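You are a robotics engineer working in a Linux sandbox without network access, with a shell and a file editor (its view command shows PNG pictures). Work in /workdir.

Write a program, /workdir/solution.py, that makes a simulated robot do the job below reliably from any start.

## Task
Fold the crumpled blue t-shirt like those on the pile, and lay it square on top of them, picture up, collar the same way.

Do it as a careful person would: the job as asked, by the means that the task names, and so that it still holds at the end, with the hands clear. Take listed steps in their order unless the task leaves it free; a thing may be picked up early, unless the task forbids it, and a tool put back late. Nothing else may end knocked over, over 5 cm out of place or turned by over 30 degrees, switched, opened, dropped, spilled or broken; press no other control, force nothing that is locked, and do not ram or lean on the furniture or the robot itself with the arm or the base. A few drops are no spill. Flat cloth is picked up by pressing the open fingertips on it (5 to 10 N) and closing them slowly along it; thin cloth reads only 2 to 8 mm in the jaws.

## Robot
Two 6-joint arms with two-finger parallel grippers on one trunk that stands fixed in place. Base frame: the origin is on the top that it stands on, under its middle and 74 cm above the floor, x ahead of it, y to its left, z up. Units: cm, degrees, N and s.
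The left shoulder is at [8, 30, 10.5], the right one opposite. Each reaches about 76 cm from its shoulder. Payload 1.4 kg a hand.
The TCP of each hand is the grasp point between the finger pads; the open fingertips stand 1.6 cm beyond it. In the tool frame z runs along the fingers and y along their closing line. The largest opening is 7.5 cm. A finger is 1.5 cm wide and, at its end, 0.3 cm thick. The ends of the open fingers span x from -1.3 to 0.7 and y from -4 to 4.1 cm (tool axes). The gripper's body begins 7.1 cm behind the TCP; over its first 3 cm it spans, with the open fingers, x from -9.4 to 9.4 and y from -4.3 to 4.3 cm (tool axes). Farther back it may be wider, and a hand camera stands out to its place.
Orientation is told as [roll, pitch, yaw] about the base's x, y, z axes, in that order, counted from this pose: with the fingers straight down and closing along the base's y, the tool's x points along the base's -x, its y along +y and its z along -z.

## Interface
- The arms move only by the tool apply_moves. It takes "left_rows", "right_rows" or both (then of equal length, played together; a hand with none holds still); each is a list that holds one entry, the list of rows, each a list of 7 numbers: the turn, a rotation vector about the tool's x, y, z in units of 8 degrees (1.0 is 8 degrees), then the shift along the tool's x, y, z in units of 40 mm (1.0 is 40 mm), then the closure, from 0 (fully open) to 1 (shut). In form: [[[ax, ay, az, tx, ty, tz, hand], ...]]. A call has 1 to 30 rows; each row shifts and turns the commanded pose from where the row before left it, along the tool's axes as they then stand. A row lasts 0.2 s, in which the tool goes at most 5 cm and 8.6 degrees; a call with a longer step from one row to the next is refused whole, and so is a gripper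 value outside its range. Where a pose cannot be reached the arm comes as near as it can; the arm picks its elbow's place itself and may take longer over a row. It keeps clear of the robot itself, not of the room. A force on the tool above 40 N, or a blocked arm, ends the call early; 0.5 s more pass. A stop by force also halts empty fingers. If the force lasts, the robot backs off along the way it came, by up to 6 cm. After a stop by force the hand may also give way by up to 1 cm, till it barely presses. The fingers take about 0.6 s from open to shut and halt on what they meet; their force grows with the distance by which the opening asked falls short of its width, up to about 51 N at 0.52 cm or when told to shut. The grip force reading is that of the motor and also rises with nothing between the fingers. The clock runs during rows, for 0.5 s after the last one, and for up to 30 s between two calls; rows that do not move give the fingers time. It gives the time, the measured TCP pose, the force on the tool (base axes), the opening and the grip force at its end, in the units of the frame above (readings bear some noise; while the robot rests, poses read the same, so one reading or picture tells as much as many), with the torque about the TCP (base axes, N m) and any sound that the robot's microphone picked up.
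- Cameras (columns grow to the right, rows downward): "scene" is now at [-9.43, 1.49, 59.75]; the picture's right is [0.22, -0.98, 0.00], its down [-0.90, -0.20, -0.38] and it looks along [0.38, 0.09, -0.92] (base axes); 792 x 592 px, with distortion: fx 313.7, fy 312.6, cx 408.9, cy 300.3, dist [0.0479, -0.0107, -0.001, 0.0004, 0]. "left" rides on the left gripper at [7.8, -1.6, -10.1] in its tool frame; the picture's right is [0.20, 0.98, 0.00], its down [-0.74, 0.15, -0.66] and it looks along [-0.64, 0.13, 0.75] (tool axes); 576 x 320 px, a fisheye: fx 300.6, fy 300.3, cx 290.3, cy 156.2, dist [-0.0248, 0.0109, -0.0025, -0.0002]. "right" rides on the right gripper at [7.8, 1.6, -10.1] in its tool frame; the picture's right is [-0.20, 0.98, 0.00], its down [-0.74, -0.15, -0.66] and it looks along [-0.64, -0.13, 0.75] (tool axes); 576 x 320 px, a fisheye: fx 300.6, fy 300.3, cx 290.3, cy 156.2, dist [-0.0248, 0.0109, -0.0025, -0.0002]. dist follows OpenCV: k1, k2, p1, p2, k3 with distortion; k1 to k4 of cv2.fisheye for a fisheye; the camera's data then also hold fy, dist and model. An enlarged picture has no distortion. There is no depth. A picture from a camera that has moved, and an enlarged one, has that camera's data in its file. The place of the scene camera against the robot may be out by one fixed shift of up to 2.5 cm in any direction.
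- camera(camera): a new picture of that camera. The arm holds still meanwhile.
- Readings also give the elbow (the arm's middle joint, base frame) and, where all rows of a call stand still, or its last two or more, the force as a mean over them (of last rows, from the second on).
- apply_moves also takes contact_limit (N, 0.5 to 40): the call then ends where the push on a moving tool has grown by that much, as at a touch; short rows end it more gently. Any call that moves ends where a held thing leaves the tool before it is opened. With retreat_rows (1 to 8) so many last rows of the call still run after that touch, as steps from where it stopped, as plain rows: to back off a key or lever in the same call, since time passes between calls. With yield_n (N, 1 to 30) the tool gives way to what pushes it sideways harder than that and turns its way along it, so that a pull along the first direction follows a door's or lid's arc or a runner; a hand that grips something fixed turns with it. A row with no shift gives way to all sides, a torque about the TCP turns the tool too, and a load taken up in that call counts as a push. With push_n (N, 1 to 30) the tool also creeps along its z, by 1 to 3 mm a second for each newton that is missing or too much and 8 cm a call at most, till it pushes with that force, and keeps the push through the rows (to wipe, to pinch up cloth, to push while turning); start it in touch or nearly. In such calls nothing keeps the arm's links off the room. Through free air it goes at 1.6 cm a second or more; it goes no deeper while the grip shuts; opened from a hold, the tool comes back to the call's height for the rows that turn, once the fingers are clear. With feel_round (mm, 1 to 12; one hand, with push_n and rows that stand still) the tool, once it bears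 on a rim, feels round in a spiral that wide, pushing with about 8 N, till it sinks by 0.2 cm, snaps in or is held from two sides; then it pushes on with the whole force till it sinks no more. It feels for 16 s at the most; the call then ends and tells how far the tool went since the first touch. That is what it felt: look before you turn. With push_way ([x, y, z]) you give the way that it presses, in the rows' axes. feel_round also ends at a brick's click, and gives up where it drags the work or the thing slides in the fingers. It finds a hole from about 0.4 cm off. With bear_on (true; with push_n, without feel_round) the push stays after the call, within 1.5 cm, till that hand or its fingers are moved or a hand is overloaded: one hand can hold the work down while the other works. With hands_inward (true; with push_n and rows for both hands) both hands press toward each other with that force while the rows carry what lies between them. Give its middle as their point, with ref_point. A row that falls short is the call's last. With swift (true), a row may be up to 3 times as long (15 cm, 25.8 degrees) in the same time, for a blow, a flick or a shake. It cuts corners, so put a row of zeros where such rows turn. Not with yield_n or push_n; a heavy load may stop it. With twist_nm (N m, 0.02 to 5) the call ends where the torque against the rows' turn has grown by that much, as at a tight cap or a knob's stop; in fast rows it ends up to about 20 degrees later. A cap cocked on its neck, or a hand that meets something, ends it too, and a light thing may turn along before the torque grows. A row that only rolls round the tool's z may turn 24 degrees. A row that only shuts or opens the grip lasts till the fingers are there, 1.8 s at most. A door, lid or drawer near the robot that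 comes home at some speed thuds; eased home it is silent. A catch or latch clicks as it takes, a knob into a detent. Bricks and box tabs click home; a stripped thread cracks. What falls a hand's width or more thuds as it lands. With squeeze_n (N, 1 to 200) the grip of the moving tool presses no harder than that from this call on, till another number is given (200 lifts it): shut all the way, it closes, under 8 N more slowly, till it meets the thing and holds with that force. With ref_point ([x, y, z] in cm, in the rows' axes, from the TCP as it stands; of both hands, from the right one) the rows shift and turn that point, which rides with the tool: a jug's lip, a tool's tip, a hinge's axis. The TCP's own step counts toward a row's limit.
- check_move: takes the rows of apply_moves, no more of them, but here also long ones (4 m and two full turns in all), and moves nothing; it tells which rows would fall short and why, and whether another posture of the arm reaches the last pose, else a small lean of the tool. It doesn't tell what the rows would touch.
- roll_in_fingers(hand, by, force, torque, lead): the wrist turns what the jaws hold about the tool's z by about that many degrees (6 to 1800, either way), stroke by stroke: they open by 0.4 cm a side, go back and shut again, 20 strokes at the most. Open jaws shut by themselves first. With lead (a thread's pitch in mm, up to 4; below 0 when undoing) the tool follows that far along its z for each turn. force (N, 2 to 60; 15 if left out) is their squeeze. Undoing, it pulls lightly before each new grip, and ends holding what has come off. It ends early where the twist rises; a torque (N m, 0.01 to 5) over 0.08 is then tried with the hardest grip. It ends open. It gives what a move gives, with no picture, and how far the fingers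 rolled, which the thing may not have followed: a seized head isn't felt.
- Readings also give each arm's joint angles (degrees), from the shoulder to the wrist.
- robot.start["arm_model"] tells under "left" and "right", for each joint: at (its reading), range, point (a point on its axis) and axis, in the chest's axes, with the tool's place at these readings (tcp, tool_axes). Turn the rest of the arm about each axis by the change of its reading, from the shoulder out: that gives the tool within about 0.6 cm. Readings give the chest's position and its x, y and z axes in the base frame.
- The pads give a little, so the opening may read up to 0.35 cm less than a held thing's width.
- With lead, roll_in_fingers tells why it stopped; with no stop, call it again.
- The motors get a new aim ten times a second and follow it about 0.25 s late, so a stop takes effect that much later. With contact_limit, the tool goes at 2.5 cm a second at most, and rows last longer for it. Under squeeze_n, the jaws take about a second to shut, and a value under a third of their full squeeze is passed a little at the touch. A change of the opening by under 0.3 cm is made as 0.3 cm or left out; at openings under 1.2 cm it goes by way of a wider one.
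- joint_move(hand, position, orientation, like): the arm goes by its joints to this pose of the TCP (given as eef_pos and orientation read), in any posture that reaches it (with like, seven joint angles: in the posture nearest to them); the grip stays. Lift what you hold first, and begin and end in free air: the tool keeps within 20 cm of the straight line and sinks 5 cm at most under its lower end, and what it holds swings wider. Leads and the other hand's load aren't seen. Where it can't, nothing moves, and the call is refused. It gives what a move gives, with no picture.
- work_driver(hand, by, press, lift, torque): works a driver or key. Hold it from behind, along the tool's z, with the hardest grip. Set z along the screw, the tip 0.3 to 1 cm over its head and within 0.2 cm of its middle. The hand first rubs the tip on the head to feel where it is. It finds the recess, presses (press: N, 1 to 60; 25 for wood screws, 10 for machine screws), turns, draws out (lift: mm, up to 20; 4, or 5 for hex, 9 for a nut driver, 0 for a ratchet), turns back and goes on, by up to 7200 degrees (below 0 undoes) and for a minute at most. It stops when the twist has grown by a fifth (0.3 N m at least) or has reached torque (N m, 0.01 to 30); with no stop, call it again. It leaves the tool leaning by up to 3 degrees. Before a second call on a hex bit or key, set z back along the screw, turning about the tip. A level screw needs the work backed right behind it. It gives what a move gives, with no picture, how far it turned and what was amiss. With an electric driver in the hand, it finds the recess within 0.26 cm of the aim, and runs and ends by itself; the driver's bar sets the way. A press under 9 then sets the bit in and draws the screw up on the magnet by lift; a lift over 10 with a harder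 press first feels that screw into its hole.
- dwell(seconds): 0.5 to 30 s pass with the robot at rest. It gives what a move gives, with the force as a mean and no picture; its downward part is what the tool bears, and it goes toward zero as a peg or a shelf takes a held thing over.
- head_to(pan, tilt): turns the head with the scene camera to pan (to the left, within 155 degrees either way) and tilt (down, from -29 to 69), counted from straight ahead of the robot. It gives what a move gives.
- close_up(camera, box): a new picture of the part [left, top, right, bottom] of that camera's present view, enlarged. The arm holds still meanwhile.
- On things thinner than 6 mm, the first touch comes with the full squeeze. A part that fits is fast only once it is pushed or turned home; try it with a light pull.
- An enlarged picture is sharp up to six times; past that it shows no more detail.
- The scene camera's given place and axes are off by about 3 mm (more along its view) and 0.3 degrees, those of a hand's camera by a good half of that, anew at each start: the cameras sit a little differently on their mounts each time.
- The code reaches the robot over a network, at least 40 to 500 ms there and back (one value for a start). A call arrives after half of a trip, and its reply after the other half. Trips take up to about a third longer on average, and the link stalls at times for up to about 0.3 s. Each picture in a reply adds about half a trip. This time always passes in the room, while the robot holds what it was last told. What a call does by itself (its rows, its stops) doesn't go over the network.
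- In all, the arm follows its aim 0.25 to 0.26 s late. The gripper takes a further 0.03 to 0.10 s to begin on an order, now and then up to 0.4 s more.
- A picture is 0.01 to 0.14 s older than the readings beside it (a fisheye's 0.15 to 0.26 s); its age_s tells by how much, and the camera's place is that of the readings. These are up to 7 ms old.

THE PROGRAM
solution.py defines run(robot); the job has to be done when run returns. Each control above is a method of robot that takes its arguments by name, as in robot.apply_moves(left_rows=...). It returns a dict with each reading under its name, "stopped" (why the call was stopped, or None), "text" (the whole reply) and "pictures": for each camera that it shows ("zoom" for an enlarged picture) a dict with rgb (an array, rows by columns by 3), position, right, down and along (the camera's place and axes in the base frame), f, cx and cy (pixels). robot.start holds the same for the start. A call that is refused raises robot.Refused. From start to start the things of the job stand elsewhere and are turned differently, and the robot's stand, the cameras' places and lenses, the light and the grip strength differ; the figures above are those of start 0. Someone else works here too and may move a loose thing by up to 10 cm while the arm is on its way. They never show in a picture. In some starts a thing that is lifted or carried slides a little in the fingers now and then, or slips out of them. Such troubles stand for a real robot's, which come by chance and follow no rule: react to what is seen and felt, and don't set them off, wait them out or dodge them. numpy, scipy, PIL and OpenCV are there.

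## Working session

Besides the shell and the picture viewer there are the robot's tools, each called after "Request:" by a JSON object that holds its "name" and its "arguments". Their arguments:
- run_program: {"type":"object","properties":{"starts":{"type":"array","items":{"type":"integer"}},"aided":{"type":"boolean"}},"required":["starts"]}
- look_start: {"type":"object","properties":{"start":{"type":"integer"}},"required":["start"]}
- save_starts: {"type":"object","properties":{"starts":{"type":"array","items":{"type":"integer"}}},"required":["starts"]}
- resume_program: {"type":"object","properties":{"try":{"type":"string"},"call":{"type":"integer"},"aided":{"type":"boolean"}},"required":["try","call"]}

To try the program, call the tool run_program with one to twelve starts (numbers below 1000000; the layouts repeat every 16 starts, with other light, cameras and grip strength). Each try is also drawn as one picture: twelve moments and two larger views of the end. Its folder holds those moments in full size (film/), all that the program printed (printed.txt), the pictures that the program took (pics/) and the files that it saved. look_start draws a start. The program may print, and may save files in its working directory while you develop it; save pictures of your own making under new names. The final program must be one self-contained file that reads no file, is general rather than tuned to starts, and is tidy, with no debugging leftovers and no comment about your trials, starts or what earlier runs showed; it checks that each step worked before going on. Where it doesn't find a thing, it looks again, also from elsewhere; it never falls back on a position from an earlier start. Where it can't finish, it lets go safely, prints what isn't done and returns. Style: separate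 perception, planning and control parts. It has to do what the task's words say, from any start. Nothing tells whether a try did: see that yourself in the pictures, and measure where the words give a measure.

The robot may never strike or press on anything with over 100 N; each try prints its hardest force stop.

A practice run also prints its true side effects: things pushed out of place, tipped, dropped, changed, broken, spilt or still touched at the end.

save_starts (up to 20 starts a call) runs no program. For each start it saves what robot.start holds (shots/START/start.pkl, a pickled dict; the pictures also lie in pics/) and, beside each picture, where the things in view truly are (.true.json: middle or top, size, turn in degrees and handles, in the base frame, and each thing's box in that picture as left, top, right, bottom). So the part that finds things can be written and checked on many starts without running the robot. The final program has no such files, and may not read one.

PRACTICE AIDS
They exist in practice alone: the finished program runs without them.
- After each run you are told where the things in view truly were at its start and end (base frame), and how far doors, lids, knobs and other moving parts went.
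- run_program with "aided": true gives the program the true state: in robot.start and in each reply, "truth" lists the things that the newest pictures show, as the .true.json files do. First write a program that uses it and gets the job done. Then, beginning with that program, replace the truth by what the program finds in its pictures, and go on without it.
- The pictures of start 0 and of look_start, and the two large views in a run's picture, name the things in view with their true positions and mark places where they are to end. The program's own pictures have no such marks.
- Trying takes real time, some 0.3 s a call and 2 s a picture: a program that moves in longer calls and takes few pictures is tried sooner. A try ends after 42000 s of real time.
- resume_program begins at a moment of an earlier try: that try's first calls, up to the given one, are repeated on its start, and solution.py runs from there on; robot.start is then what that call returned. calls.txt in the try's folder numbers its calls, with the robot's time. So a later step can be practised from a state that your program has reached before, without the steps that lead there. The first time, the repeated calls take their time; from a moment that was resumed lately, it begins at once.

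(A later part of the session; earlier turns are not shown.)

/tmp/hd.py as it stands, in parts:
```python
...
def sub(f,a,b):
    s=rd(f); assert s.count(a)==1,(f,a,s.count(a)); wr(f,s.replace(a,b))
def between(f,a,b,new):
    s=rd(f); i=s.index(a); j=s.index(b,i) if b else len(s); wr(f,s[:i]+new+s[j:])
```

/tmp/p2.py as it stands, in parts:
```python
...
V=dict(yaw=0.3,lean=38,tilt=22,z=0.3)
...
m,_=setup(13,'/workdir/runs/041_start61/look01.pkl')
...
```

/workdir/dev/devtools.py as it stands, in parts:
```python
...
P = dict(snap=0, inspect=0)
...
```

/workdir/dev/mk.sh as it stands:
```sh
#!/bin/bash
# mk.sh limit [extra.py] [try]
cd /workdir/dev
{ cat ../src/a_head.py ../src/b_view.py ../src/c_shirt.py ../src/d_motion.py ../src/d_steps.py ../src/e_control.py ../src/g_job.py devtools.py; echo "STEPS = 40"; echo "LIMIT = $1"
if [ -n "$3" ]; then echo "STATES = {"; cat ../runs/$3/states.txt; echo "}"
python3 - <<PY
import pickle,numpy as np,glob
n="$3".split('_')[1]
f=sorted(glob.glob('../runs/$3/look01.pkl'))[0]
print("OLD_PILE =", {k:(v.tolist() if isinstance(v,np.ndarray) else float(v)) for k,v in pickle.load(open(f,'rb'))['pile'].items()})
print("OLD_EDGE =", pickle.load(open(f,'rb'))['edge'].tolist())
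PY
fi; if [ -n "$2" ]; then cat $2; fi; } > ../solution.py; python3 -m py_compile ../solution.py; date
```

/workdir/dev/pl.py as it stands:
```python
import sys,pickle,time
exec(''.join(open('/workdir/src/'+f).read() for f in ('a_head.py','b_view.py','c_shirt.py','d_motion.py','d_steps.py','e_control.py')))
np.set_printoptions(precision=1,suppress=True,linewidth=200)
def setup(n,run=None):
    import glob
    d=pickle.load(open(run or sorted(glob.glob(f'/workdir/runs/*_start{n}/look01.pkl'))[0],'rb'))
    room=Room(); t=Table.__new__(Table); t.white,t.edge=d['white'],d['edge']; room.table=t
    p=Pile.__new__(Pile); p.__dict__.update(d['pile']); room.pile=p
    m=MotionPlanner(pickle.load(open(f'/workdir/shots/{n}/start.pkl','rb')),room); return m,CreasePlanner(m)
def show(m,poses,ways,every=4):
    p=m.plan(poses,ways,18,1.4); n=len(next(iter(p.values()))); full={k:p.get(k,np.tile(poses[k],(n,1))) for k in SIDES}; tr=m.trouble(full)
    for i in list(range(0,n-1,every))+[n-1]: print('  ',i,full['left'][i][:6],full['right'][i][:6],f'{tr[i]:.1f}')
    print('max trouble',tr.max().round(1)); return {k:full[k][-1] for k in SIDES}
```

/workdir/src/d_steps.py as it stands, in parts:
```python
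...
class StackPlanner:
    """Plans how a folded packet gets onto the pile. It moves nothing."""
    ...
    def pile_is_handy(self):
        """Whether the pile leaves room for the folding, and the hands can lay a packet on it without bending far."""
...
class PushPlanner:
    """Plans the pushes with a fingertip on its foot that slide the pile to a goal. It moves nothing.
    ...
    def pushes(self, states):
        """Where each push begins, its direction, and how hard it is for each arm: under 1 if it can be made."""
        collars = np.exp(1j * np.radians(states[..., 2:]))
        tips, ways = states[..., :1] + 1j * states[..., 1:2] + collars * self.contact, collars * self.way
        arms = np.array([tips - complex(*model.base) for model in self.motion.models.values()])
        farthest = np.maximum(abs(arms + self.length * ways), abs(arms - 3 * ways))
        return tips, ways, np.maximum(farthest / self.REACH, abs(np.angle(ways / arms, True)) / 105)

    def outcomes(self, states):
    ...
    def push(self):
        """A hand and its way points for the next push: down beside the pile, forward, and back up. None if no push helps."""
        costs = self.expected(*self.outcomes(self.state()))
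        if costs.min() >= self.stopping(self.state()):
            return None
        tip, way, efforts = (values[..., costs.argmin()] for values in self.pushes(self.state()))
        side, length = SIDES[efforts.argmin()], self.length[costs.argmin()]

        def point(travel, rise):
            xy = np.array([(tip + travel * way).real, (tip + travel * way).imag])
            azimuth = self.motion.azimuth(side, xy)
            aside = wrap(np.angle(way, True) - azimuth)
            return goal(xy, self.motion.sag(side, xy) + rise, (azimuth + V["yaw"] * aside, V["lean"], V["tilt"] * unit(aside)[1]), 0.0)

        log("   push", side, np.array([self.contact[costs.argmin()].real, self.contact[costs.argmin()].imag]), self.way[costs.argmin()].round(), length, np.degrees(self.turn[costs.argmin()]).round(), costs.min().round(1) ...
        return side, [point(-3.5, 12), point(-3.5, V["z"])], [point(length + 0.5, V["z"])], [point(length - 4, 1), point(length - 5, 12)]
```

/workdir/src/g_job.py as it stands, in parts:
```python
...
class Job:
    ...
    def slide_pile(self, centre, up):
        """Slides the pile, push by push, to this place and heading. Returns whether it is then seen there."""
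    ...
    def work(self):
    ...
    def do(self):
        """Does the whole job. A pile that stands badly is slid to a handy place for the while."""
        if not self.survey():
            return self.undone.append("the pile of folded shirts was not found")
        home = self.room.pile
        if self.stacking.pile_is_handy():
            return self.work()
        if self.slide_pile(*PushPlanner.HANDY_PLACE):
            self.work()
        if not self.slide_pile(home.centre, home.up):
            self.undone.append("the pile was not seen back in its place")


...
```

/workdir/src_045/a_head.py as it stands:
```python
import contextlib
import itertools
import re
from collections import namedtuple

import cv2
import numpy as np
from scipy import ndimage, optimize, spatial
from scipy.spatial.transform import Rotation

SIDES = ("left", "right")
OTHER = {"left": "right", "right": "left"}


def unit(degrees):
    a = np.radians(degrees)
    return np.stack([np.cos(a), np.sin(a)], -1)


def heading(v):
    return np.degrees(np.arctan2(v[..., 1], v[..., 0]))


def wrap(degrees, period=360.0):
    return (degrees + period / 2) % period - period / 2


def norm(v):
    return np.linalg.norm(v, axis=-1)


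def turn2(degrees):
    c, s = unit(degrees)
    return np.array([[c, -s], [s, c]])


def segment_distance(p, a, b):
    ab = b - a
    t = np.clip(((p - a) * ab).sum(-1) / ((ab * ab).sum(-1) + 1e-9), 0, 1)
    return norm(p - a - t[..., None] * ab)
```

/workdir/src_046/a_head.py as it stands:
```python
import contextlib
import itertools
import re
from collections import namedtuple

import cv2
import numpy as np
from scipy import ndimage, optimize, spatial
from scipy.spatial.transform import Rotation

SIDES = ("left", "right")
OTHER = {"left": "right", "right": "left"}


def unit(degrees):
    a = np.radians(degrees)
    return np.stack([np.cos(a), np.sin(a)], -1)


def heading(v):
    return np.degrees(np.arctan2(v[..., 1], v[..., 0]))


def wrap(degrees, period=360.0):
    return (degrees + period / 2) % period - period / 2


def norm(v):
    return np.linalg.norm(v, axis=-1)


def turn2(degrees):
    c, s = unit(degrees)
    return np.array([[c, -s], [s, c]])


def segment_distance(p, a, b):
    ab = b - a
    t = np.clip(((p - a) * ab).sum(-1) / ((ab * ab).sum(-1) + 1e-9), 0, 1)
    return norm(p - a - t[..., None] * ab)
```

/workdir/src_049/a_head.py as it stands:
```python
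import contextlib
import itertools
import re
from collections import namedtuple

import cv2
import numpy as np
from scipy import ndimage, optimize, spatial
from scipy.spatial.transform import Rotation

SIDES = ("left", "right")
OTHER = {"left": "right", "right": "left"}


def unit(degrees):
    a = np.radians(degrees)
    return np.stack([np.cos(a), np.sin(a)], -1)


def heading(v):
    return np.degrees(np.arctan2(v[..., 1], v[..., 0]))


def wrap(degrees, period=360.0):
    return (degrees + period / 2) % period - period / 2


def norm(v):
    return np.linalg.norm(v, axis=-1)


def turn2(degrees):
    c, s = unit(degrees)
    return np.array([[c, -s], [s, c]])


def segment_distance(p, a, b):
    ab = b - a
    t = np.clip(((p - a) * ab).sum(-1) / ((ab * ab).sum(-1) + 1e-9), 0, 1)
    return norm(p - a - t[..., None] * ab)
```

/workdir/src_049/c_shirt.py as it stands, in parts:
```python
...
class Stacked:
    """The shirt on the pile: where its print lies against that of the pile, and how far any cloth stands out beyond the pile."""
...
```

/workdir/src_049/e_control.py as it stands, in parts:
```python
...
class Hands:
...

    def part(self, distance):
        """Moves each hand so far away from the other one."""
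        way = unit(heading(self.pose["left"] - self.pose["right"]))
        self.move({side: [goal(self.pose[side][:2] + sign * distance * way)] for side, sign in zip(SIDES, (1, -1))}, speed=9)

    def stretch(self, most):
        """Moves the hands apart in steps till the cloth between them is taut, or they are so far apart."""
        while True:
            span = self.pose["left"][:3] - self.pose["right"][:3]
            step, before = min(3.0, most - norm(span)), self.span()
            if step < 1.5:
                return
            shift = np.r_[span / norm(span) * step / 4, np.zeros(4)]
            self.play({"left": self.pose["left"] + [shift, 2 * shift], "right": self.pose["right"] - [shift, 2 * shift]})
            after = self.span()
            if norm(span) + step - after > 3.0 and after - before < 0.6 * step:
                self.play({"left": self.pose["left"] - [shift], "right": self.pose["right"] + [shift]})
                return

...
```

```bash
cd /workdir; tail -12 runs/052_205/log.txt | cut -c1-260; cat runs/052_205/printed.txt | tail -5 | cut -c1-300; echo; tail -8 runs/052_125/log.txt | cut -c1-260; cat dev/devtools.py; cat /tmp/p2.py
```

```text
import time, json, pickle
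np.set_printoptions(precision=1, suppress=True, linewidth=220)
T0 = time.time()
def log(*a):
    with open("log.txt", "a") as f: print(*a, file=f)
def truth(h):
    t = h.reading.get('truth')
    if t:
        t = t['things'] if isinstance(t, dict) else t
        x = [x for x in t if x['name'] == 'blue t-shirt']
        if x: h.sh = x[0]
    return getattr(h, 'sh', None)
def trace(h):
    import traceback
    a = h.reading
    names = [f.name for f in traceback.extract_stack()[:-2] if f.filename.endswith('solution.py')][-2:]
    L = f"[{'>'.join(names)}] t={a['t']} w={time.time()-T0:.0f} " + (f"STOP {a['stopped']} " if a['stopped'] else "")
    for k in SIDES:
        L += f"| {k[0]} {h.position(k)} e{h.position(k) - h.pose[k][:3]} a{h.pose[k][3:6].round().astype(int)} F{a[k + '_force'][2]} w{a[k + '_gripper_width']} "
    x = truth(h)
    t_ = h.reading.get('truth')
    if t_ and P.get("piles"): L += " PILE " + str([(q['centre'], q['yaw']) for q in (t_['things'] if isinstance(t_, dict) else t_) if q['name'].startswith('folded')])
    if x: L += f"\n      H{x['own_corners'][:2]} S{x['own_corners'][2:]} N{x['neck']} open {x['lies_open']} top {x['top_z']} C{x['corners']}".replace(", ", ",")
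    log(L)
    extra = [l for l in a["text"].split("\n") if not l.startswith(("t:", "left_", "right_", "chest", "head pan", "left joints allow", "right joints allow"))]
    if any(extra): log("   TEXT", extra, a.get("left_joint angles"), a.get("right_joint angles"))
    with open("states.txt", "a") as f: print(repr(str(a["t"])), ":", {k: h.pose[k].round(4).tolist() for k in SIDES}, ",", file=f)
def audit(h, paths):
    n = len(next(iter(paths.values())))
    tr = h.planner.trouble({k: paths.get(k, np.tile(h.pose[k], (n, 1))) for k in SIDES})
    if tr.max() > 0.6: log(f"   audit trouble {tr.max():.1f} at row {tr.argmax()} of {n}")
def restore(job):
    h = job.hands; st = globals().get("STATES", {})
    ts = [t for t in st if float(t) <= h.reading.get("t", 0) + 1e-6]
    if ts:
        t = max(ts, key=float)
        for k in SIDES:
            h.pose[k] = np.array(st[t][k])
            if globals().get("OLD_TCP"): h.pose[k][:3] += TIP * tool_axes(h.pose[k][3:6])[:, 2]
        log("state restored", t)
    if "OLD_PILE" in globals():
        old = Pile.__new__(Pile); old.__dict__.update({k: np.array(v) if isinstance(v, list) else v for k, v in OLD_PILE.items()})
        real = find_pile
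        globals()["find_pile"] = lambda view, known=None: real(view, known or old) or old
        init = Table.__init__
        def patched(self, picture): init(self, picture); self.edge = np.array(OLD_EDGE)
        Table.__init__ = patched
    shoot = job.eye.shoot
    def spy(low, high):
        job.last = getattr(job, 'last', [])[-1:] + [(shoot(low, high), low, high)]; return job.last[-1][0]
    job.eye.shoot = spy
COUNT = [0]
class Done(Exception): pass
run0 = run
def run(robot):
    try: run0(robot)
    except Done: pass
def keep(job, sight):
    job.sight = sight; COUNT[0] += 1
    pickle.dump(dict(pics=job.last, white=job.room.table.white, edge=job.room.table.edge, pile=vars(job.room.pile), truth=truth(job.hands), t=job.hands.reading['t'], ends=getattr(job, 'ends', None)), open(f"look{COUNT[0]:02d}.pkl", "wb"))
def mark(job, label, grasps, sight=None):
    log("==", COUNT[0], label, {k: (np.asarray(g[0]), np.asarray(g[1])) for k, g in grasps.items()}, "t", job.hands.reading['t'])
    with open("marks.txt", "a") as f: print(json.dumps([COUNT[0], label, {k: [*map(float, g[0]), *map(float, g[1])] for k, g in grasps.items()}]), file=f)
    if label in P.get("stop", ()): raise Done()
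def enough(job): return job.hands.reading['t'] - job.hands.robot.start.get('t', 0) > LIMIT

def snap(job):
    if P.get("snap", 1):
        xy = (job.hands.pose["left"][:2] + job.hands.pose["right"][:2]) / 2
        job.hands.robot.camera(camera="scene")
P = dict(snap=0, inspect=0)

def inspect(job):
    h, pile = job.hands, job.room.pile
    u, v = pile.axes.T
    t = truth(h)
    if t: log("RESULT corners", ((np.array(t["corners"])[:, :2] - pile.centre) @ pile.axes).tolist(), "top", t["top_z"], t)
    job.eye.shoot(pile.centre - 15, pile.centre + 15)
    if not P.get("inspect", 1): return
    try:
        h.move({"right": [goal(pile.centre - 19 * u - 4 * v, 9, (pile.up - 90, 35, 0), 7.5)]}); h.robot.camera(camera="right")
        h.move({"right": [goal(pile.centre - 22 * v - 6 * u, 12, (pile.up - 30, 25, 0))]}); h.robot.camera(camera="right")
        h.park(["right"])
        h.move({"left": [goal(pile.centre + 19 * v - 2 * u, 10, (pile.up - 175, 25, 0), 7.5)]}); h.robot.camera(camera="left")
        h.park(["left"])
    except Setback as e: log("inspect", e)
def log(*a): print(*a,end='')
exec(open('/workdir/dev/pl.py').read())
V=dict(yaw=0.3,lean=38,tilt=22,z=0.3)
def place(m,c,up):
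    p=m.room.pile; p.centre=np.array(c,float); p.up=up; p.axes=turn2(up-90); p.height=4.2
m,_=setup(13,'/workdir/runs/041_start61/look01.pkl')
def parked(m): return {s:np.r_[m.models[s].base+19.5*unit(a),20.5,a,20,0,0.5] for s,a in (('left',0),('right',0))}
for seed in map(int,sys.argv[1].split(',')):
  rng=np.random.default_rng(seed)
  place(m,(70.5,-14.9),91)
  for c2,up2 in (PushPlanner.HANDY_PLACE,((70.5,-14.9),91)):
    t=time.time(); S=PushPlanner(m,c2,up2); print('dt',time.time()-t)
    for k in range(13):
        p=m.room.pile; print(k,p.centre,round(p.up),round(S.error(S.state()),2),end=' ')
        r=S.push(); print()
        if r is None: break
        side,*parts=r
        if len(sys.argv)>2:
            poses=parked(m)
            for j,w in enumerate(parts):
                m.room.pile=p if j==0 else None
                poses=show(m,poses,{side:w},50)
            m.room.pile=p
        a,ok=S.outcomes(S.state()); i=S.expected(a,ok).argmin(); s=a[i]+rng.normal(size=3)*[0.8,0.8,1+0.5*S.length[i]]
        place(m,s[:2],s[2])tail: cannot open 'runs/052_205/log.txt' for reading: No such file or directory
cat: runs/052_205/printed.txt: No such file or directory
tail: cannot open 'runs/052_125/log.txt' for reading: No such file or directory
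```

```bash
cd /workdir; tail -12 runs/052_start205/log.txt | cut -c1-260; cat runs/052_start205/printed.txt | tail -5 | cut -c1-300; echo; tail -5 runs/052_start125/log.txt | cut -c1-260; cat runs/052_start125/printed.txt | tail -5 | cut -c1-300; ls runs/052_start205/pics | tail -12
```

```text
[park>move] t=116.5 w=121 | l [25.8 29.9 20.3] e[ 0.3 -0.1 -0.2] a[ 0 20  0] F-0.8 w4.0 | r [ 25.6 -29.8  20.4] e[ 0.1  0.2 -0.1] a[ 0 20  0] F-0.6 w4.0  PILE []
      H[[27.7,-16.1,0.1],[29.3,-18.1,0.1]] S[[36.2,-16.4,0.1],[26.1,-23.4,0.7]] N[33.1,-11.0,1.0] open 0.23 top 6.8 C[[40.8,-10.6,0.2],[19.8,-11.1,2.7],[18.7,-21.3,1.2],[39.5,-22.8,1.2]]
   pile [64.  -0.7] 112.40080459846287 4.2 0.38267214816291417
   push left [11.4 -3. ] (-1+0j) 11 -12.0 3.7
[slide_pile>move] t=122.4 w=128 | l [61.5 14.5  0.8] e[0.5 0.2 1.2] a[-24  36 -31] F0.8 w0.0 | r [ 25.6 -29.8  20.5] e[ 0.1  0.2 -0. ] a[ 0 20  0] F-0.5 w4.0  PILE [([64.5, -0.5, 3.1], 21.0), ([64.7, 0.0, 1.0], 17.0)]
      H[[27.7,-16.1,0.1],[29.3,-18.1,0.1]] S[[36.2,-16.4,0.1],[26.1,-23.4,0.7]] N[33.1,-11.0,1.0] open 0.23 top 6.8 C[[40.8,-10.6,0.2],[19.8,-11.1,2.7],[18.7,-21.3,1.2],[39.5,-22.8,1.2]]
[slide_pile>move] t=125.9 w=132 | l [67.3  0.4  1.7] e[ 0.5 -0.   2.2] a[-27  47 -27] F2.0 w0.0 | r [ 25.6 -29.9  20.5] e[ 0.1  0.2 -0. ] a[ 0 20  0] F-0.4 w4.0  PILE [([65.6, -4.2, 1.0], 12.0), ([66.8, -11.1, 3.1], 5.0)]
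      H[[27.7,-16.1,0.1],[29.3,-18.1,0.1]] S[[36.2,-16.4,0.1],[26.1,-23.4,0.7]] N[33.1,-11.0,1.0] open 0.23 top 6.8 C[[40.8,-10.6,0.2],[19.8,-11.1,2.7],[18.7,-21.3,1.2],[39.5,-22.8,1.2]]
[slide_pile>move] t=128.6 w=135 | l [64.5  5.1  9.1] e[-0.2 -0.4 -1.5] a[-25  45 -29] F0.1 w0.0 | r [ 25.6 -29.9  20.5] e[ 0.1  0.2 -0. ] a[ 0 20  0] F-0.6 w4.0  PILE [([65.6, -4.2, 1.0], 12.0), ([66.8, -11.1, 3.1], 5.0)]
      H[[27.7,-16.1,0.1],[29.3,-18.1,0.1]] S[[36.2,-16.4,0.1],[26.1,-23.4,0.7]] N[33.1,-11.0,1.0] open 0.23 top 6.8 C[[40.8,-10.6,0.2],[19.8,-11.1,2.7],[18.7,-21.3,1.2],[39.5,-22.8,1.2]]
[park>move] t=132.7 w=138 | l [25.5 29.7 20.3] e[-0.  -0.2 -0.2] a[ 0 20  0] F-1.3 w4.0 | r [ 25.6 -29.9  20.5] e[ 0.1  0.2 -0. ] a[ 0 20  0] F-0.1 w4.0  PILE []
      H[[27.7,-16.1,0.1],[29.3,-18.1,0.1]] S[[36.2,-16.4,0.1],[26.1,-23.4,0.7]] N[33.1,-11.0,1.0] open 0.23 top 6.8 C[[40.8,-10.6,0.2],[19.8,-11.1,2.7],[18.7,-21.3,1.2],[39.5,-22.8,1.2]]
Not done: the shirt is not folded and on the pile; the pile was not seen back in its place.

      H[[27.7,-16.1,0.1],[29.3,-18.1,0.1]] S[[36.2,-16.4,0.1],[26.1,-23.4,0.7]] N[33.1,-11.0,1.0] open 0.23 top 6.8 C[[40.8,-10.6,0.2],[19.8,-11.1,2.7],[18.7,-21.3,1.2],[39.5,-22.8,1.2]]
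[park>move] t=155.5 w=160 | l [25.1 30.1 19.9] e[-0.4  0.1 -0.6] a[ 0 20  0] F-2.1 w4.01 | r [ 25.4 -29.8  20.4] e[-0.1  0.2 -0.1] a[ 0 20  0] F-0.4 w4.01  PILE []
      H[[27.7,-16.1,0.1],[29.3,-18.1,0.1]] S[[36.2,-16.4,0.1],[26.1,-23.4,0.7]] N[33.1,-11.0,1.0] open 0.23 top 6.8 C[[40.8,-10.6,0.2],[19.8,-11.1,2.7],[18.7,-21.3,1.2],[39.5,-22.8,1.2]]
[park>move] t=162.8 w=173 | l [25.4 30.  20.3] e[-0.1  0.  -0.2] a[ 0 20  0] F-2.3 w4.01 | r [ 25.4 -29.8  20.5] e[-0.1  0.2 -0. ] a[ 0 20  0] F-0.2 w4.01  PILE []
      H[[27.7,-16.1,0.1],[29.3,-18.1,0.1]] S[[36.2,-16.4,0.1],[26.1,-23.4,0.7]] N[33.1,-11.0,1.0] open 0.23 top 6.8 C[[40.8,-10.6,0.2],[19.8,-11.1,2.7],[18.7,-21.3,1.2],[39.5,-22.8,1.2]]
Not done: the shirt is not folded and on the pile; the pile was not seen back in its place.
125_scene.json
125_scene.png
126_zoom.json
126_zoom.png
127_zoom.json
127_zoom.png
129_scene.json
129_scene.png
130_zoom.json
130_zoom.png
131_zoom.json
131_zoom.png
```

```bash
cd /workdir; cat dev/pl.py; cat /tmp/p3.py; cat /tmp/hd.py; cat dev/keys.py | cut -c1-300; cat dev/m3.py | head -80
```

```text
import sys,pickle,time
exec(''.join(open('/workdir/src/'+f).read() for f in ('a_head.py','b_view.py','c_shirt.py','d_motion.py','d_steps.py','e_control.py')))
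np.set_printoptions(precision=1,suppress=True,linewidth=200)
def setup(n,run=None):
    import glob
    d=pickle.load(open(run or sorted(glob.glob(f'/workdir/runs/*_start{n}/look01.pkl'))[0],'rb'))
    room=Room(); t=Table.__new__(Table); t.white,t.edge=d['white'],d['edge']; room.table=t
    p=Pile.__new__(Pile); p.__dict__.update(d['pile']); room.pile=p
    m=MotionPlanner(pickle.load(open(f'/workdir/shots/{n}/start.pkl','rb')),room); return m,CreasePlanner(m)
def show(m,poses,ways,every=4):
    p=m.plan(poses,ways,18,1.4); n=len(next(iter(p.values()))); full={k:p.get(k,np.tile(poses[k],(n,1))) for k in SIDES}; tr=m.trouble(full)
    for i in list(range(0,n-1,every))+[n-1]: print('  ',i,full['left'][i][:6],full['right'][i][:6],f'{tr[i]:.1f}')
    print('max trouble',tr.max().round(1)); return {k:full[k][-1] for k in SIDES}
def log(*a): print(*a,end=' ')
exec(open('/workdir/dev/pl.py').read())
def place(m,c,up):
    p=m.room.pile; p.centre=np.array(c,float); p.up=up; p.axes=turn2(up-90); p.height=4.2
m,_=setup(13,'/workdir/runs/041_start61/look01.pkl'); S=StackPlanner(m)
for c,up in (((54,17),126),((57,17),126),((57,16),115),((54,14),112),((53.3,32.3),136),((46.2,25.2),136)):
    place(m,c,up); print(c,up,S.pile_is_handy())
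    pk=Packet(np.array([27.,8]),90,np.array([19,22.5]),None); bite=S.bite(pk,0); lift,carry,lay=S.stack(pk,bite)
    poses={s:np.r_[lift[s][-1][:6],1] for s in SIDES}
    poses=show(m,poses,carry,50); poses=show(m,poses,lay,50)
import sys; sys.path.insert(0,'/workdir/dev')
import re
def rd(f): return open('/workdir/src/'+f).read()
def wr(f,s): open('/workdir/src/'+f,'w').write(s)
def sub(f,a,b):
    s=rd(f); assert s.count(a)==1,(f,a,s.count(a)); wr(f,s.replace(a,b))
def between(f,a,b,new):
    s=rd(f); i=s.index(a); j=s.index(b,i) if b else len(s); wr(f,s[:i]+new+s[j:])

KEYS = {(-8.76, -3.74, 60.91): 0, (-9.51, -5.47, 61.25): 1, (-8.45, -3.18, 60.95): 2, (-8.38, -5.39, 62.23): 3, (-6.21, -0.1, 62.86): 4, (-8.04, -1.31, 60.83): 5, (-6.44, -2.4, 62.98): 6, (-7.77, -2.19, 61.28): 7, (-8.13, -4.94, 62.18): 8, (-7.91, -1.3, 60.95): 9, (-7.52, -1.03, 61.31): 10, (-7.74, 
import sys,os,runpy,pickle,numpy as np,glob,time
sys.path.insert(0,'/workdir/dev'); import mock
os.makedirs('/tmp/mock',exist_ok=True); os.chdir('/tmp/mock'); os.system('rm -f *')
g=runpy.run_path('/workdir/solution.py'); n=int(sys.argv[1])
class M(mock.Mock):
    def close_up(s,camera,box):
        return dict(s.r,pictures={'zoom':s.pics.pop(0)})
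    def apply_moves(s,**k):
        r=super().apply_moves(**k)
        for q in ('left','right'):
            if getattr(s,'thick',0): r[q+'_gripper_width']=max(r[q+'_gripper_width'],.7)
        return r
r=M(n,[]); r.pics=[]
def L(run,k): return [dict(p[0]) for p in pickle.load(open(f'/workdir/runs/{run}/look{k:02d}.pkl','rb'))['pics']]
looks=[a.split(':') for a in sys.argv[2:]]
r.pics=[L(looks[0][0],1)[0]]+[p for run,ks in looks for k in ks.split(',') for p in L(run,int(k))]
job=g['Job'](r); job.eye.calibrate=lambda:True; g['restore'](job); job.survey()
st=job.stack
def stack(p): r.thick=1; return st(p)
job.stack=stack
try:
    while job.stage!='done' and r.pics: t=time.time(); job.advance(); print('cpu',round(time.time()-t,1))
finally: os.system("grep -v '   H' log.txt | sed 's/ e\\[[^]]*\\]//g; s/ F[-0-9.]*//g; s/array//g' | cut -c1-170")
```

```bash
cd /workdir; cat > /tmp/e1.py <<'EOF'
exec(open('/tmp/hd.py').read())
sub('d_steps.py','''        farthest = np.maximum(abs(arms + self.length * ways), abs(arms - 3 * ways))
        return tips, ways, np.maximum(farthest / self.REACH, abs(np.angle(ways / arms, True)) / 105)''',
'''        farthest = np.maximum(abs(arms + self.length * ways), abs(arms - 3 * ways))
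        past_middle = abs(arms) - abs(arms - 1j * ways * (self.contact / self.way).imag)
        return tips, ways, np.max([farthest / self.REACH, abs(np.angle(ways / arms, True)) / 105, past_middle / 4], 0)''')
sub('d_steps.py','(azimuth + V["yaw"] * aside, V["lean"], V["tilt"] * unit(aside)[1])','(azimuth + 0.3 * aside, 38, 36 * unit(aside)[1])')
sub('d_steps.py','[point(-3.5, 12), point(-3.5, V["z"])], [point(length + 0.5, V["z"])]','[point(-3.5, 12), point(-3.5, 0.5)], [point(length + 0.5, 0.5)]')
sub('g_job.py','''        if self.slide_pile(*PushPlanner.HANDY_PLACE):
            self.work()''','''        self.slide_pile(*PushPlanner.HANDY_PLACE)
        if self.room.pile and self.stacking.pile_is_handy():
            self.work()''')
between('e_control.py','    def part(self, distance):','    def stretch(','')
EOF
python3 /tmp/e1.py; grep -n "\.part(" src/*; python3 /tmp/p2.py 0,1,2,3 2>&1 | cut -c1-150
cat > /tmp/p4.py <<'EOF'
def log(*a): print(*a,end=' ')
exec(open('/workdir/dev/pl.py').read())
import glob
for f in sorted(glob.glob('/workdir/runs/046_*/look01.pkl')+glob.glob('/workdir/runs/045_*/look01.pkl')):
    n=int(f.split('start')[1].split('/')[0]); m,_=setup(n%16,f); S=StackPlanner(m); print(n,n%16,m.room.pile.centre,round(m.room.pile.up),S.pile_is_handy())
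EOF
python3 /tmp/p4.py
```

```text
dt 0.5480749607086182
0 [ 70.5 -14.9] 91 8.98    push right [-11.4  -3. ] (1+0j) 11 12.0 5.9
1 [68.1 -4.9] 107 6.52    push right [-11.4  -3. ] (1+0j) 11 12.0 4.3
2 [63.   3.6] 122 4.03    push right [-11.4  -0. ] (1+0j) 11 0.0 2.9
3 [58.2 13.7] 117 1.33    push right [-11.4  -3. ] (1+0j) 6 6.0 2.1
4 [53.6 17.7] 123 0.21 
dt 0.4334237575531006
0 [53.6 17.7] 123 9.19    push left [11.4 -3. ] (-1+0j) 11 -12.0 5.5
1 [55.3  7.8] 103 6.83    push left [11.4  0. ] (-1+0j) 11 0.0 4.4
2 [57.2 -3.3] 101 4.41    push left [11.4  0. ] (-1+0j) 11 0.0 3.3
3 [ 59.6 -13.3] 100 2.76    push right [3.  9.4] (-0-1j) 11 -15.0 1.9
4 [ 70.8 -14.5] 87 0.22 
dt 0.41971373558044434
0 [ 70.5 -14.9] 91 8.98    push right [-11.4  -3. ] (1+0j) 11 12.0 5.9
1 [68.3 -4.2] 105 6.38    push right [-11.4  -3. ] (1+0j) 11 12.0 4.5
2 [62.3  5.7] 120 3.51    push right [-11.4  -3. ] (1+0j) 11 12.0 2.8
3 [54.8 13.7] 135 0.84    push right [-11.4   6. ] (1+0j) 3 -5.0 1.6
4 [53.9 16.2] 131 0.3 
dt 0.4336414337158203
0 [53.9 16.2] 131 8.8    push left [11.4 -3. ] (-1+0j) 11 -12.0 5.3
1 [58.3  6.9] 116 6.25    push left [11.4 -3. ] (-1+0j) 11 -12.0 4.3
2 [61.1 -3.2] 102 3.75    push left [11.4  0. ] (-1+0j) 11 0.0 3.2
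3 [ 62.8 -14.1] 102 1.93    push right [3.  9.4] (-0-1j) 6 -7.0 2.3
4 [ 68.3 -13. ] 99 0.72    push right [6.  9.4] (-0-1j) 3 -6.0 2.1
5 [ 68.6 -15.1] 93 0.48 
dt 0.4095730781555176
0 [ 70.5 -14.9] 91 8.98    push right [-11.4  -3. ] (1+0j) 11 12.0 5.9
1 [68.1 -5.2] 100 6.59    push right [-11.4  -3. ] (1+0j) 11 12.0 4.7
2 [62.1  5.7] 120 3.47    push right [-11.4  -3. ] (1+0j) 11 12.0 2.8
3 [54.8 14. ] 134 0.78    push right [-11.4   6. ] (1+0j) 3 -5.0 1.6
4 [53.2 17.2] 128 0.19 
dt 0.5207202434539795
0 [53.2 17.2] 128 9.1    push left [11.4 -3. ] (-1+0j) 11 -12.0 5.4
1 [57.4  7.1] 119 6.41    push left [11.4 -3. ] (-1+0j) 11 -12.0 4.3
2 [60.3 -2.4] 103 4.04    push left [6.  9.4] (-0-1j) 11 -25.0 3.3
3 [68.6 -4.6] 84 2.61    push left [11.4  3. ] (-1+0j) 11 12.0 1.7
4 [ 70.1 -14.7] 99 0.44 
dt 0.4512307643890381
0 [ 70.5 -14.9] 91 8.98    push right [-11.4  -3. ] (1+0j) 11 12.0 5.9
1 [69.6 -6.9] 106 7.13    push right [-11.4  -3. ] (1+0j) 11 12.0 4.9
2 [64.2  1.9] 116 4.56    push right [-11.4  -3. ] (1+0j) 11 12.0 3.4
3 [56.   9.7] 123 1.89    push right [-11.4  -0. ] (1+0j) 6 0.0 2.2
4 [55.4 14.9] 122 0.62 
dt 0.40529918670654297
0 [55.4 14.9] 122 8.36    push left [11.4  0. ] (-1+0j) 11 0.0 5.1
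1 [60.9  5. ] 115 5.53    push left [11.4 -3. ] (-1+0j) 11 -12.0 4.0
2 [62.7 -4.8] 101 3.2    push left [11.4  0. ] (-1+0j) 11 0.0 3.0
3 [ 65.5 -15.7] 101 1.25    push right [3.  9.4] (-0-1j) 6 -7.0 1.9
4 [ 72.5 -15.3] 92 0.5 
   handy 0.0 0.0 48 0 [43.  21.5] 135 True
   handy 0.0 0.0 64 0 [43.2 21.6] 136 True
   handy 0.00017951417498522567 3.5696982188454855 65 1 [46.3 24.9] 138 True
   handy 0.0 0.0 66 2 [43.2 21.4] 136 True
   handy 0.0 6.809947472968785 67 3 [46.7 25.2] 135 True
   handy 0.00013451367680026728 4.576165773467959 68 4 [46.5 24.7] 137 True
   handy 0.0001707717488476936 5.686650311390599 69 5 [46.7 24.9] 136 True
   handy 0.006564873161579557 25.914950018025834 72 8 [53.4 32.2] 136 True
   handy 0.0053278699437778205 26.340871113103766 73 9 [53.7 32. ] 135 True
   handy 0.005414470109180091 25.57237014236677 74 10 [53.3 32.3] 135 True
   handy 0.005201855469153766 23.838990492402175 76 12 [53.6 32.2] 138 True
   handy 0.00013009824630708097 4.373695491213262 78 14 [46.5 24.8] 137 True
   handy 0.00013156147978637923 4.474584537387731 79 15 [46.5 25. ] 137 True
```

```bash
cd /workdir; cat dev/mock.py; for r in runs/046_*; do echo $r $(cat $r/marks.txt | python3 -c "
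import sys,json
print(' '.join(f'{json.loads(l)[0]}:{json.loads(l)[1]}' for l in sys.stdin))"); done; cat dev/sk.py; cat dev/st.py
```

```text
import pickle,sys,os,runpy,copy,glob,json,numpy as np
sys.path.insert(0,'/workdir/dev'); from geo import load
from scipy.spatial.transform import Rotation as Rot
R0=np.diag([-1.,1,-1])
class Refused(Exception): pass
class Mock:
    Refused=Refused
    def __init__(s,n,files):
        s.start=pickle.load(open(f'/workdir/shots/{n}/start.pkl','rb')); s.start['t']=0
        s.r=dict(s.start); s.files=files; s.k=0; s.wide=load(f'/workdir/shots/{n}/pics/000_scene.png')
        s.p={k:np.array(s.r[k+'_eef_pos']) for k in('left','right')}; s.R={k:Rot.from_euler('xyz',s.r[k+'_orientation'],degrees=True).as_matrix()@R0 for k in s.p}
    def apply_moves(s,**kw):
        s.r=dict(s.r); s.r['text']=''
        for k in s.p:
            if k+'_rows' in kw:
                rows=kw[k+'_rows'][0]; assert 1<=len(rows)<=30; f=3 if kw.get('swift') else 1
                for r in rows:
                    assert np.linalg.norm(r[:3])*8<8.6*f and np.linalg.norm(r[3:6])*4<5*f and 0<=r[6]<=1,(k,r)
                    s.p[k]=s.p[k]+s.R[k]@np.array(r[3:6])*4; s.R[k]=s.R[k]@Rot.from_rotvec(np.array(r[:3])*8,degrees=True).as_matrix()
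                s.r[k+'_eef_pos']=list(s.p[k]); s.r[k+'_orientation']=list(Rot.from_matrix(s.R[k]@R0).as_euler('xyz',degrees=True)); s.r[k+'_gripper_width']=round(max(.3,7.5*(1-r[6])),2)
        s.r['t']=round(s.r['t']+.2*len(rows)+.8,1); return s.r
    def joint_move(s,hand,position,orientation):
        R=Rot.from_euler('xyz',orientation,degrees=True).as_matrix()@R0
        assert np.abs(s.p[hand]-position).max()<.05 and np.abs(R-s.R[hand]).max()<.01,(s.p[hand],position,R,s.R[hand]); return s.r
    def head_to(s,**k): return s.r
    def check_move(s,**k): return dict(s.r,text="every row is in reach")
    def dwell(s,**k): return s.r
    def camera(s,camera): return dict(s.r,pictures={camera:s.wide})
    def close_up(s,camera,box):
        f=s.files[min(s.k//2,len(s.files)-1)]; s.k+=1
        return dict(s.r,pictures={'zoom':load(f)})
if __name__=='__main__':
    files=[f'/workdir/runs/025_start{sys.argv[1]}/pics/005_zoom.png']+[os.path.abspath(f) for f in sys.argv[2:]]
    os.makedirs('/tmp/mock',exist_ok=True); os.chdir('/tmp/mock'); os.system('rm -f *')
    g=runpy.run_path('/workdir/solution.py')
    try: g['run'](Mock(int(sys.argv[1]),files))
    finally: os.system("grep -v '   H' log.txt | sed 's/ e\\[[^]]*\\]//g; s/ F[-0-9.]*//g' | cut -c1-170")
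runs/046_start64 1:loose 2:tail 3:held 4:apex 5:heldhem 6:hem 7:tuck 8:tuck 9:strip 10:packet 11:review 11:off
runs/046_start65 1:loose 2:tail 3:held 4:apex 5:heldhem 6:hem 7:tuck 8:tuck 9:strip 10:packet 11:review 11:off
runs/046_start66 1:loose 2:tail 3:held 4:apex 5:heldhem 6:hem 7:tuck 8:tuck 9:strip 10:packet 11:packet 11:end
runs/046_start67 1:loose 2:tail 3:heldhem 4:hem 5:tuck 6:tuck 7:strip 8:packet 9:review 9:off
runs/046_start68 1:loose 2:tail 3:held 4:apex 5:heldhem 6:hem 7:tuck 8:tuck 9:strip 10:packet 11:review 11:off
runs/046_start69 1:loose 2:tail 3:held 4:apex 5:heldhem 6:hem 7:tuck 8:tuck 9:strip 10:loose 11:tail 12:tail 13:again 14:held 15:apex 16:held 16:end
runs/046_start72 1:loose 2:tail 3:held 4:apex 5:heldhem 6:hem 7:tuck 8:loose 9:tail 10:held 11:apex 12:heldhem 13:hem 14:tuck 14:end
runs/046_start73 1:loose 2:tail 3:held 4:apex 5:heldhem 6:hem 7:tuck 8:tuck 9:strip 10:packet 11:packet 12:packet 12:end
runs/046_start74 1:loose 2:tail 3:held 4:apex 5:heldhem 6:hem 7:loose 8:tail 9:held 10:apex 11:held 12:apex 13:heldhem 14:hem 15:tuck 16:tuck 16:end
runs/046_start76 1:loose 2:loose 3:tail 4:held 5:apex 6:heldhem 7:hem 8:tuck 9:tuck 10:strip 11:packet 11:end
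runs/046_start78 1:loose 2:tail 3:heldhem 4:hem 5:tuck 6:tuck 7:strip 8:packet 9:review 9:off
runs/046_start79 1:loose 2:tail 3:held 4:apex 5:heldhem 6:hem 7:tuck 8:tuck 9:strip 10:packet 10:end
# sk.py run_glob : the packet and the hands in the pile's frame, from laying on
import sys,re,glob,pickle,numpy as np
np.set_printoptions(precision=1,suppress=True,linewidth=220,sign=' ',floatmode='fixed')
def arr(s): return np.array(s.replace(',',' ').replace('[',' ').replace(']',' ').split(),float)
for r in sorted(sum([glob.glob('/workdir/runs/'+p) for p in sys.argv[1].split(',')],[]),key=lambda r:[int(x) for x in re.findall(r'\d+',r)]):
    T=open(r+'/log.txt').read()
    if 'stack>move' not in T: continue
    L=T[T.index('[stack>move'):].split('\n'); pile=pickle.load(open(r+'/look01.pkl','rb'))['pile']
    true=min([(42.7,21.7),(46.2,25.2),(53.3,32.3)],key=lambda c:np.linalg.norm(pile['centre']-c)); a_=np.radians(46); A=np.array([[np.cos(a_),-np.sin(a_)],[np.sin(a_),np.cos(a_)]])
    f=lambda p:(p[...,:2]-true)@A
    print(r[-11:],'pile error',f(pile['centre']),round(pile['up']-136,1)); n=0
    for a,b in zip(L,L[1:]):
        if a.startswith('=='): break
        if not a.startswith('[') or 'H[' not in b: continue
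        name=a[1:a.index(']')]; n+=1
        l,rr=[arr(x) for x in re.findall(r'\| [lr] (\[[^]]*\])',a)]; el,er=[arr(x) for x in re.findall(r' e(\[[^]]*\])',a)]; F=re.findall(r' F([-\d.]+) ',a)
        if n<3 or (len(sys.argv)<3 and min(l[2],rr[2])>8.5 and not name.startswith('park')): continue
        H=arr(re.search(r'H(\[\[.*?\]\])',b).group(1)).reshape(2,3); N=arr(re.search(r'N(\[.*?\])',b).group(1)); C=f(arr(re.search(r'C(\[\[.*?\]\])',b).group(1)).reshape(4,3))
        o=np.argsort(C[:,1]); bot,top=[C[i[np.argsort(C[i,0])]] for i in (o[:2],o[2:])]
        print(f"  {name[:7]:7s} L{f(l)} {l[2]-4.2:4.1f} e{(el[:2]@A)[0]:4.1f} F{F[0]:>4s} R{f(rr)} {rr[2]-4.2:4.1f} e{(er[:2]@A)[0]:4.1f} F{F[1]:>4s} | fold {bot[:,0]} y{bot[:,1]} open {top[:,0]} N{f(N)} H{f(H)[:,0]} top {float(re.search(r'top ([0-9.]+)',b).group(1))-4.2:.1f}")
import sys
args=sys.argv[1:]; sys.argv=sys.argv[:1]
src=open('/workdir/dev/see.py').read().split("if __name__")[0]; exec(src)
ims=[];names=[]
for pat in args:
  for r in sorted(glob.glob('/workdir/runs/'+pat),key=lambda r:[int(x) for x in re.findall(r'\d+',r)]):
    for k,ms in marks(r).items():
      if not any(l in('done','review') for l,_ in ms): continue
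      d=pickle.load(open(f'{r}/look{k:02d}.pkl','rb')); room=objs(d); pile=room.pile; pic,lo,hi=d['pics'][-1]
      v=TopView(pic,room.table,lo,hi,10,pile.height+FOLDED_HEIGHT); S=Stacked(v,pile); t=d['truth']
      print(r[-12:],k,S.print.whole,'over',round(S.overhang,1),*((f'turn {S.turn:.1f} off',S.offset,'size',S.print.size) if S.print.whole else ()), *(() if not t else ('| true c',(np.array(t['centre'][:2])-pile.centre)@pile.axes,'corners',((np.array(t['corners'])[:,:2]-pile.centre)@pile.axes).round(1).tolist(),'top',t['top_z'])))
      im=img(v,300)
      box=pile.centre+(np.array([[1,1],[1,-1],[-1,-1],[-1,1]])*[9.45,11.45])@pile.axes.T
      cv2.polylines(im,[np.array([px(v,p) for p in box])],True,(0,255,255),1)
      if t:
        for c in t['corners']: cv2.circle(im,px(v,c),3,(0,0,255),-1)
      ims.append(im[40:400,40:400]); names.append(r.split('/')[-1].replace('_start','s')+f'#{k}')
sheet(ims,min(len(ims),5),1.0,names)
```

```bash
cd /workdir; cat > dev/x.py <<'EOF'
P["piles"] = 1
fault0 = Stacked.fault
FORCED = [0]
def fault(self, margin):
    FORCED[0] += 1
    return fault0(self, margin) or ("forced" if FORCED[0] == 2 else None)
Stacked.fault = fault
EOF
bash dev/mk.sh 335 x.py; sed -i "s/job.stage!='done'/job.stage!='over'/" dev/m3.py; python3 dev/m3.py 0 046_start64:10,11,1,2 2>&1 | tail -70
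```

```text
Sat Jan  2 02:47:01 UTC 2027
[survey] t=2.4 w=0 | l [24.9 34.7 20.5] a[14 20  0] w4.0 | r [ 25.5 -30.   20.5] a[ 0 20  0] w4.0 
[survey] t=2.4 w=0 | l [24.9 34.7 20.5] a[14 20  0] w4.0 | r [ 25.5 -30.   20.5] a[ 0 20  0] w4.0 
   pile [43.2 21.6] 135.88081459853913 4.2 0.3379534106131371
   packet [-9.2 -5.4] [ 9.5 17.3] 1.8465964167012352 21.641370972734975 93.57428554994941
== 1 packet {'left': (([28.5, -1.1]), ([-86.4,  15. , -22. ])), 'right': (([18.5, -1.7]), ([ 93.6,  10. , -28. ]))} t 2.4
[clamp>move] t=6.6 w=1 | l [33.  -0.8  3.3] a[-86  16 -21] w7.0 | r [15.3 -1.9  3.7] a[ 97  16 -20] w7.0 
[clamp>slide] t=8.2 w=1 | l [33.  -0.8  0.2] a[-86  16 -21] w7.0 | r [15.5 -1.7  0.3] a[ 97  16 -20] w7.0 
[clamp>slide] t=11.8 w=1 | l [28.5 -1.1 -1.2] a[-86  16 -21] w0.7 | r [18.5 -1.7 -1.1] a[ 97  16 -20] w0.7 
[clamp>slide] t=13.0 w=1 | l [28.5 -1.1 -1.1] a[-86  16 -21] w0.7 | r [18.5 -1.7 -1. ] a[ 97  16 -20] w0.7 
   audit trouble 2.8 at row 0 of 13
[stack>move] t=16.8 w=1 | l [30.4 -9.  21.5] a[-85  28   3] w0.7 | r [17.6 -9.8 21.5] a[ 94  10 -45] w0.7 
[stack>move] t=21.2 w=1 | l [53.8 22.  22.2] a[-45  25  17] w0.7 | r [44.8 12.8 22.2] a[136  10 -55] w0.7 
[stack>move] t=24.8 w=1 | l [44.8 30.7  5.7] a[-44  15 -20] w0.7 | r [35.8 21.4  5.7] a[136  10 -45] w0.7 
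[unclamp>move] t=27.8 w=2 | l [48.2 34.2  7.3] a[-42  19 -15] w3.5 | r [32.9 18.4  8.4] a[136  10 -45] w3.5 
[stack>move] t=29.6 w=2 | l [48.2 34.2 13.2] a[-39  24 -10] w3.5 | r [32.9 18.4 13.2] a[136  10 -45] w3.5 
[stroke>move] t=31.4 w=2 | l [44.5 25.9 12.2] a[-43  28   4] w0.7 | r [39.  20.2 12.2] a[138  12 -50] w0.7 
[stroke>move] t=33.4 w=2 | l [44.5 25.9  4.5] a[-44  29   3] w0.7 | r [39.  20.2  4.5] a[133   9 -47] w0.7 
[stroke>move] t=35.4 w=2 | l [46.1 27.6  4.5] a[-42  28   5] w0.7 | r [37.4 18.5  4.5] a[138  12 -45] w0.7 
[stroke>move] t=37.4 w=2 | l [46.1 27.6 13.2] a[-42  28   5] w0.7 | r [37.4 18.5 13.2] a[138  12 -45] w0.7 
[stroke>move] t=38.6 w=2 | l [48.1 22.4 12.2] a[-43  28   4] w0.7 | r [42.6 16.7 12.2] a[138  12 -50] w0.7 
[stroke>move] t=40.6 w=2 | l [48.1 22.4  4.5] a[-44  29   3] w0.7 | r [42.6 16.7  4.5] a[133   9 -47] w0.7 
[stroke>move] t=42.6 w=2 | l [49.7 24.1  4.5] a[-42  28   5] w0.7 | r [41.  15.   4.5] a[138  12 -45] w0.7 
[stroke>move] t=44.6 w=2 | l [49.7 24.1 13.2] a[-42  28   5] w0.7 | r [41.  15.  13.2] a[138  12 -45] w0.7 
[stroke>move] t=45.8 w=2 | l [51.4 19.3 12.2] a[-43  28   4] w0.7 | r [45.8 13.6 12.2] a[138  12 -50] w0.7 
[stroke>move] t=47.8 w=2 | l [51.4 19.3  4.5] a[-44  29   3] w0.7 | r [45.8 13.6  4.5] a[133   9 -47] w0.7 
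[stroke>move] t=49.8 w=2 | l [53.  21.   4.5] a[-42  28   5] w0.7 | r [44.2 11.9  4.5] a[138  12 -45] w0.7 
[stroke>move] t=51.8 w=2 | l [53.  21.  13.2] a[-42  28   5] w0.7 | r [44.2 11.9 13.2] a[138  12 -45] w0.7 
[stack>move] t=52.8 w=2 | l [53.  21.  17.2] a[-42  28   5] w0.7 | r [44.2 11.9 17.2] a[138  12 -45] w0.7 
[park>move] t=58.2 w=2 | l [24.9 34.7 20.5] a[14 20  0] w4.0 | r [ 25.5 -30.   20.5] a[ 0 20  0] w4.0 
== 2 review {} t 58.2
   fault it is not flush with the pile's edges {'print': <<run_path>.Print object at 0x7f7b9dec3e30>, 'overhang': np.float64(0.5176527909449966), 'turn': np.float64(-2.14
== 2 off {'left': (([37.5, 21.5]), ([-44.,   0.,   0.]))} t 58.2
[press_and_close>move] t=61.4 w=2 | l [37.5 21.5  6.6] a[-44   0   0] w3.5 | r [ 25.5 -30.   20.5] a[ 0 20  0] w4.0 
[pinch>press_and_close] t=64.2 w=2 | l [37.5 21.5  3.3] a[-44   0   0] w0.7 | r [ 25.5 -30.   20.5] a[ 0 20  0] w4.0 
[draw_out>move] t=69.4 w=3 | l [ 19.  -15.5  51.5] a[-64  86  -8] w0.7 | r [ 25.5 -30.   20.5] a[ 0 20  0] w4.0 
[draw_out>move] t=74.2 w=3 | l [18.  22.5  2.1] a[-80  18  -1] w0.7 | r [ 25.5 -30.   20.5] a[ 0 20  0] w4.0 
== 3 tail {'right': (([ 21.8, -16.7]), ([106.5,   0. ,   0. ]))} t 74.2
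   trail 41.94566903699796 39.390016597149604
[press_and_close>move] t=78.6 w=3 | l [18.  22.5  2.1] a[-80  18  -1] w0.7 | r [ 21.8 -16.7   2.6] a[107   0   0] w3.2 
[pinch>press_and_close] t=81.4 w=3 | l [18.  22.5  2.1] a[-80  18  -1] w0.7 | r [ 21.8 -16.7  -0.7] a[107   0   0] w0.7 
[let_go>release] t=82.8 w=3 | l [18.  22.5  2.5] a[-80  18  -1] w3.5 | r [ 21.8 -16.7  -0.7] a[107   0   0] w0.7 
[park>move] t=86.8 w=3 | l [24.9 34.7 20.5] a[14 20  0] w4.0 | r [ 21.8 -16.7  -0.7] a[107   0   0] w0.7 
[draw_out>move] t=92.2 w=4 | l [24.9 34.7 20.5] a[14 20  0] w4.0 | r [22.  18.5 51.5] a[65 90  7] w0.7 
[draw_out>move] t=97.0 w=4 | l [24.9 34.7 20.5] a[14 20  0] w4.0 | r [ 21.  -19.5   2.1] a[72 25  0] w0.7 
cpu 1.9
cpu 0.2
cpu 1.0
Traceback (most recent call last):
  File "/workdir/dev/m3.py", line 22, in <module>
    while job.stage!='over' and r.pics: t=time.time(); job.advance(); print('cpu',round(time.time()-t,1))
                                                       ~~~~~~~~~~~^^
  File "/workdir/solution.py", line 1468, in advance
    return self.draw_out(held[0])
           ~~~~~~~~~~~~~^^^^^^^^^
  File "/workdir/solution.py", line 1327, in draw_out
    sight, held = self.look(), self.places()[side]
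                  ~~~~~~~~~^^
  File "/workdir/solution.py", line 1287, in look
    view = TopView(self.eye.shoot(low, high), self.room.table, low, high, 10, 0.4)
                   ~~~~~~~~~~~~~~^^^^^^^^^^^
  File "/workdir/solution.py", line 1583, in spy
    job.last = getattr(job, 'last', [])[-1:] + [(shoot(low, high), low, high)]; return job.last[-1][0]
                                                 ~~~~~^^^^^^^^^^^
  File "/workdir/solution.py", line 1207, in shoot
    picture = self.robot.close_up(camera="scene", box=[int(v) for v in box])["pictures"]["zoom"]
              ~~~~~~~~~~~~~~~~~~~^^^^^^^^^^^^^^^^^^^^^^^^^^^^^^^^^^^^^^^^^^^
  File "/workdir/dev/m3.py", line 7, in close_up
    return dict(s.r,pictures={'zoom':s.pics.pop(0)})
                                     ~~~~~~~~~~^^^
IndexError: pop from empty list
```

```bash
cd /workdir; cp -r src src_053; bash dev/mk.sh 335 x.py; tail -12 solution.py
```

```text
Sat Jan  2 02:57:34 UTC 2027
        h.move({"left": [goal(pile.centre + 19 * v - 2 * u, 10, (pile.up - 175, 25, 0), 7.5)]}); h.robot.camera(camera="left")
        h.park(["left"])
    except Setback as e: log("inspect", e)
STEPS = 40
LIMIT = 335
P["piles"] = 1
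fault0 = Stacked.fault
FORCED = [0]
def fault(self, margin):
    FORCED[0] += 1
    return fault0(self, margin) or ("forced" if FORCED[0] == 2 else None)
Stacked.fault = fault
```

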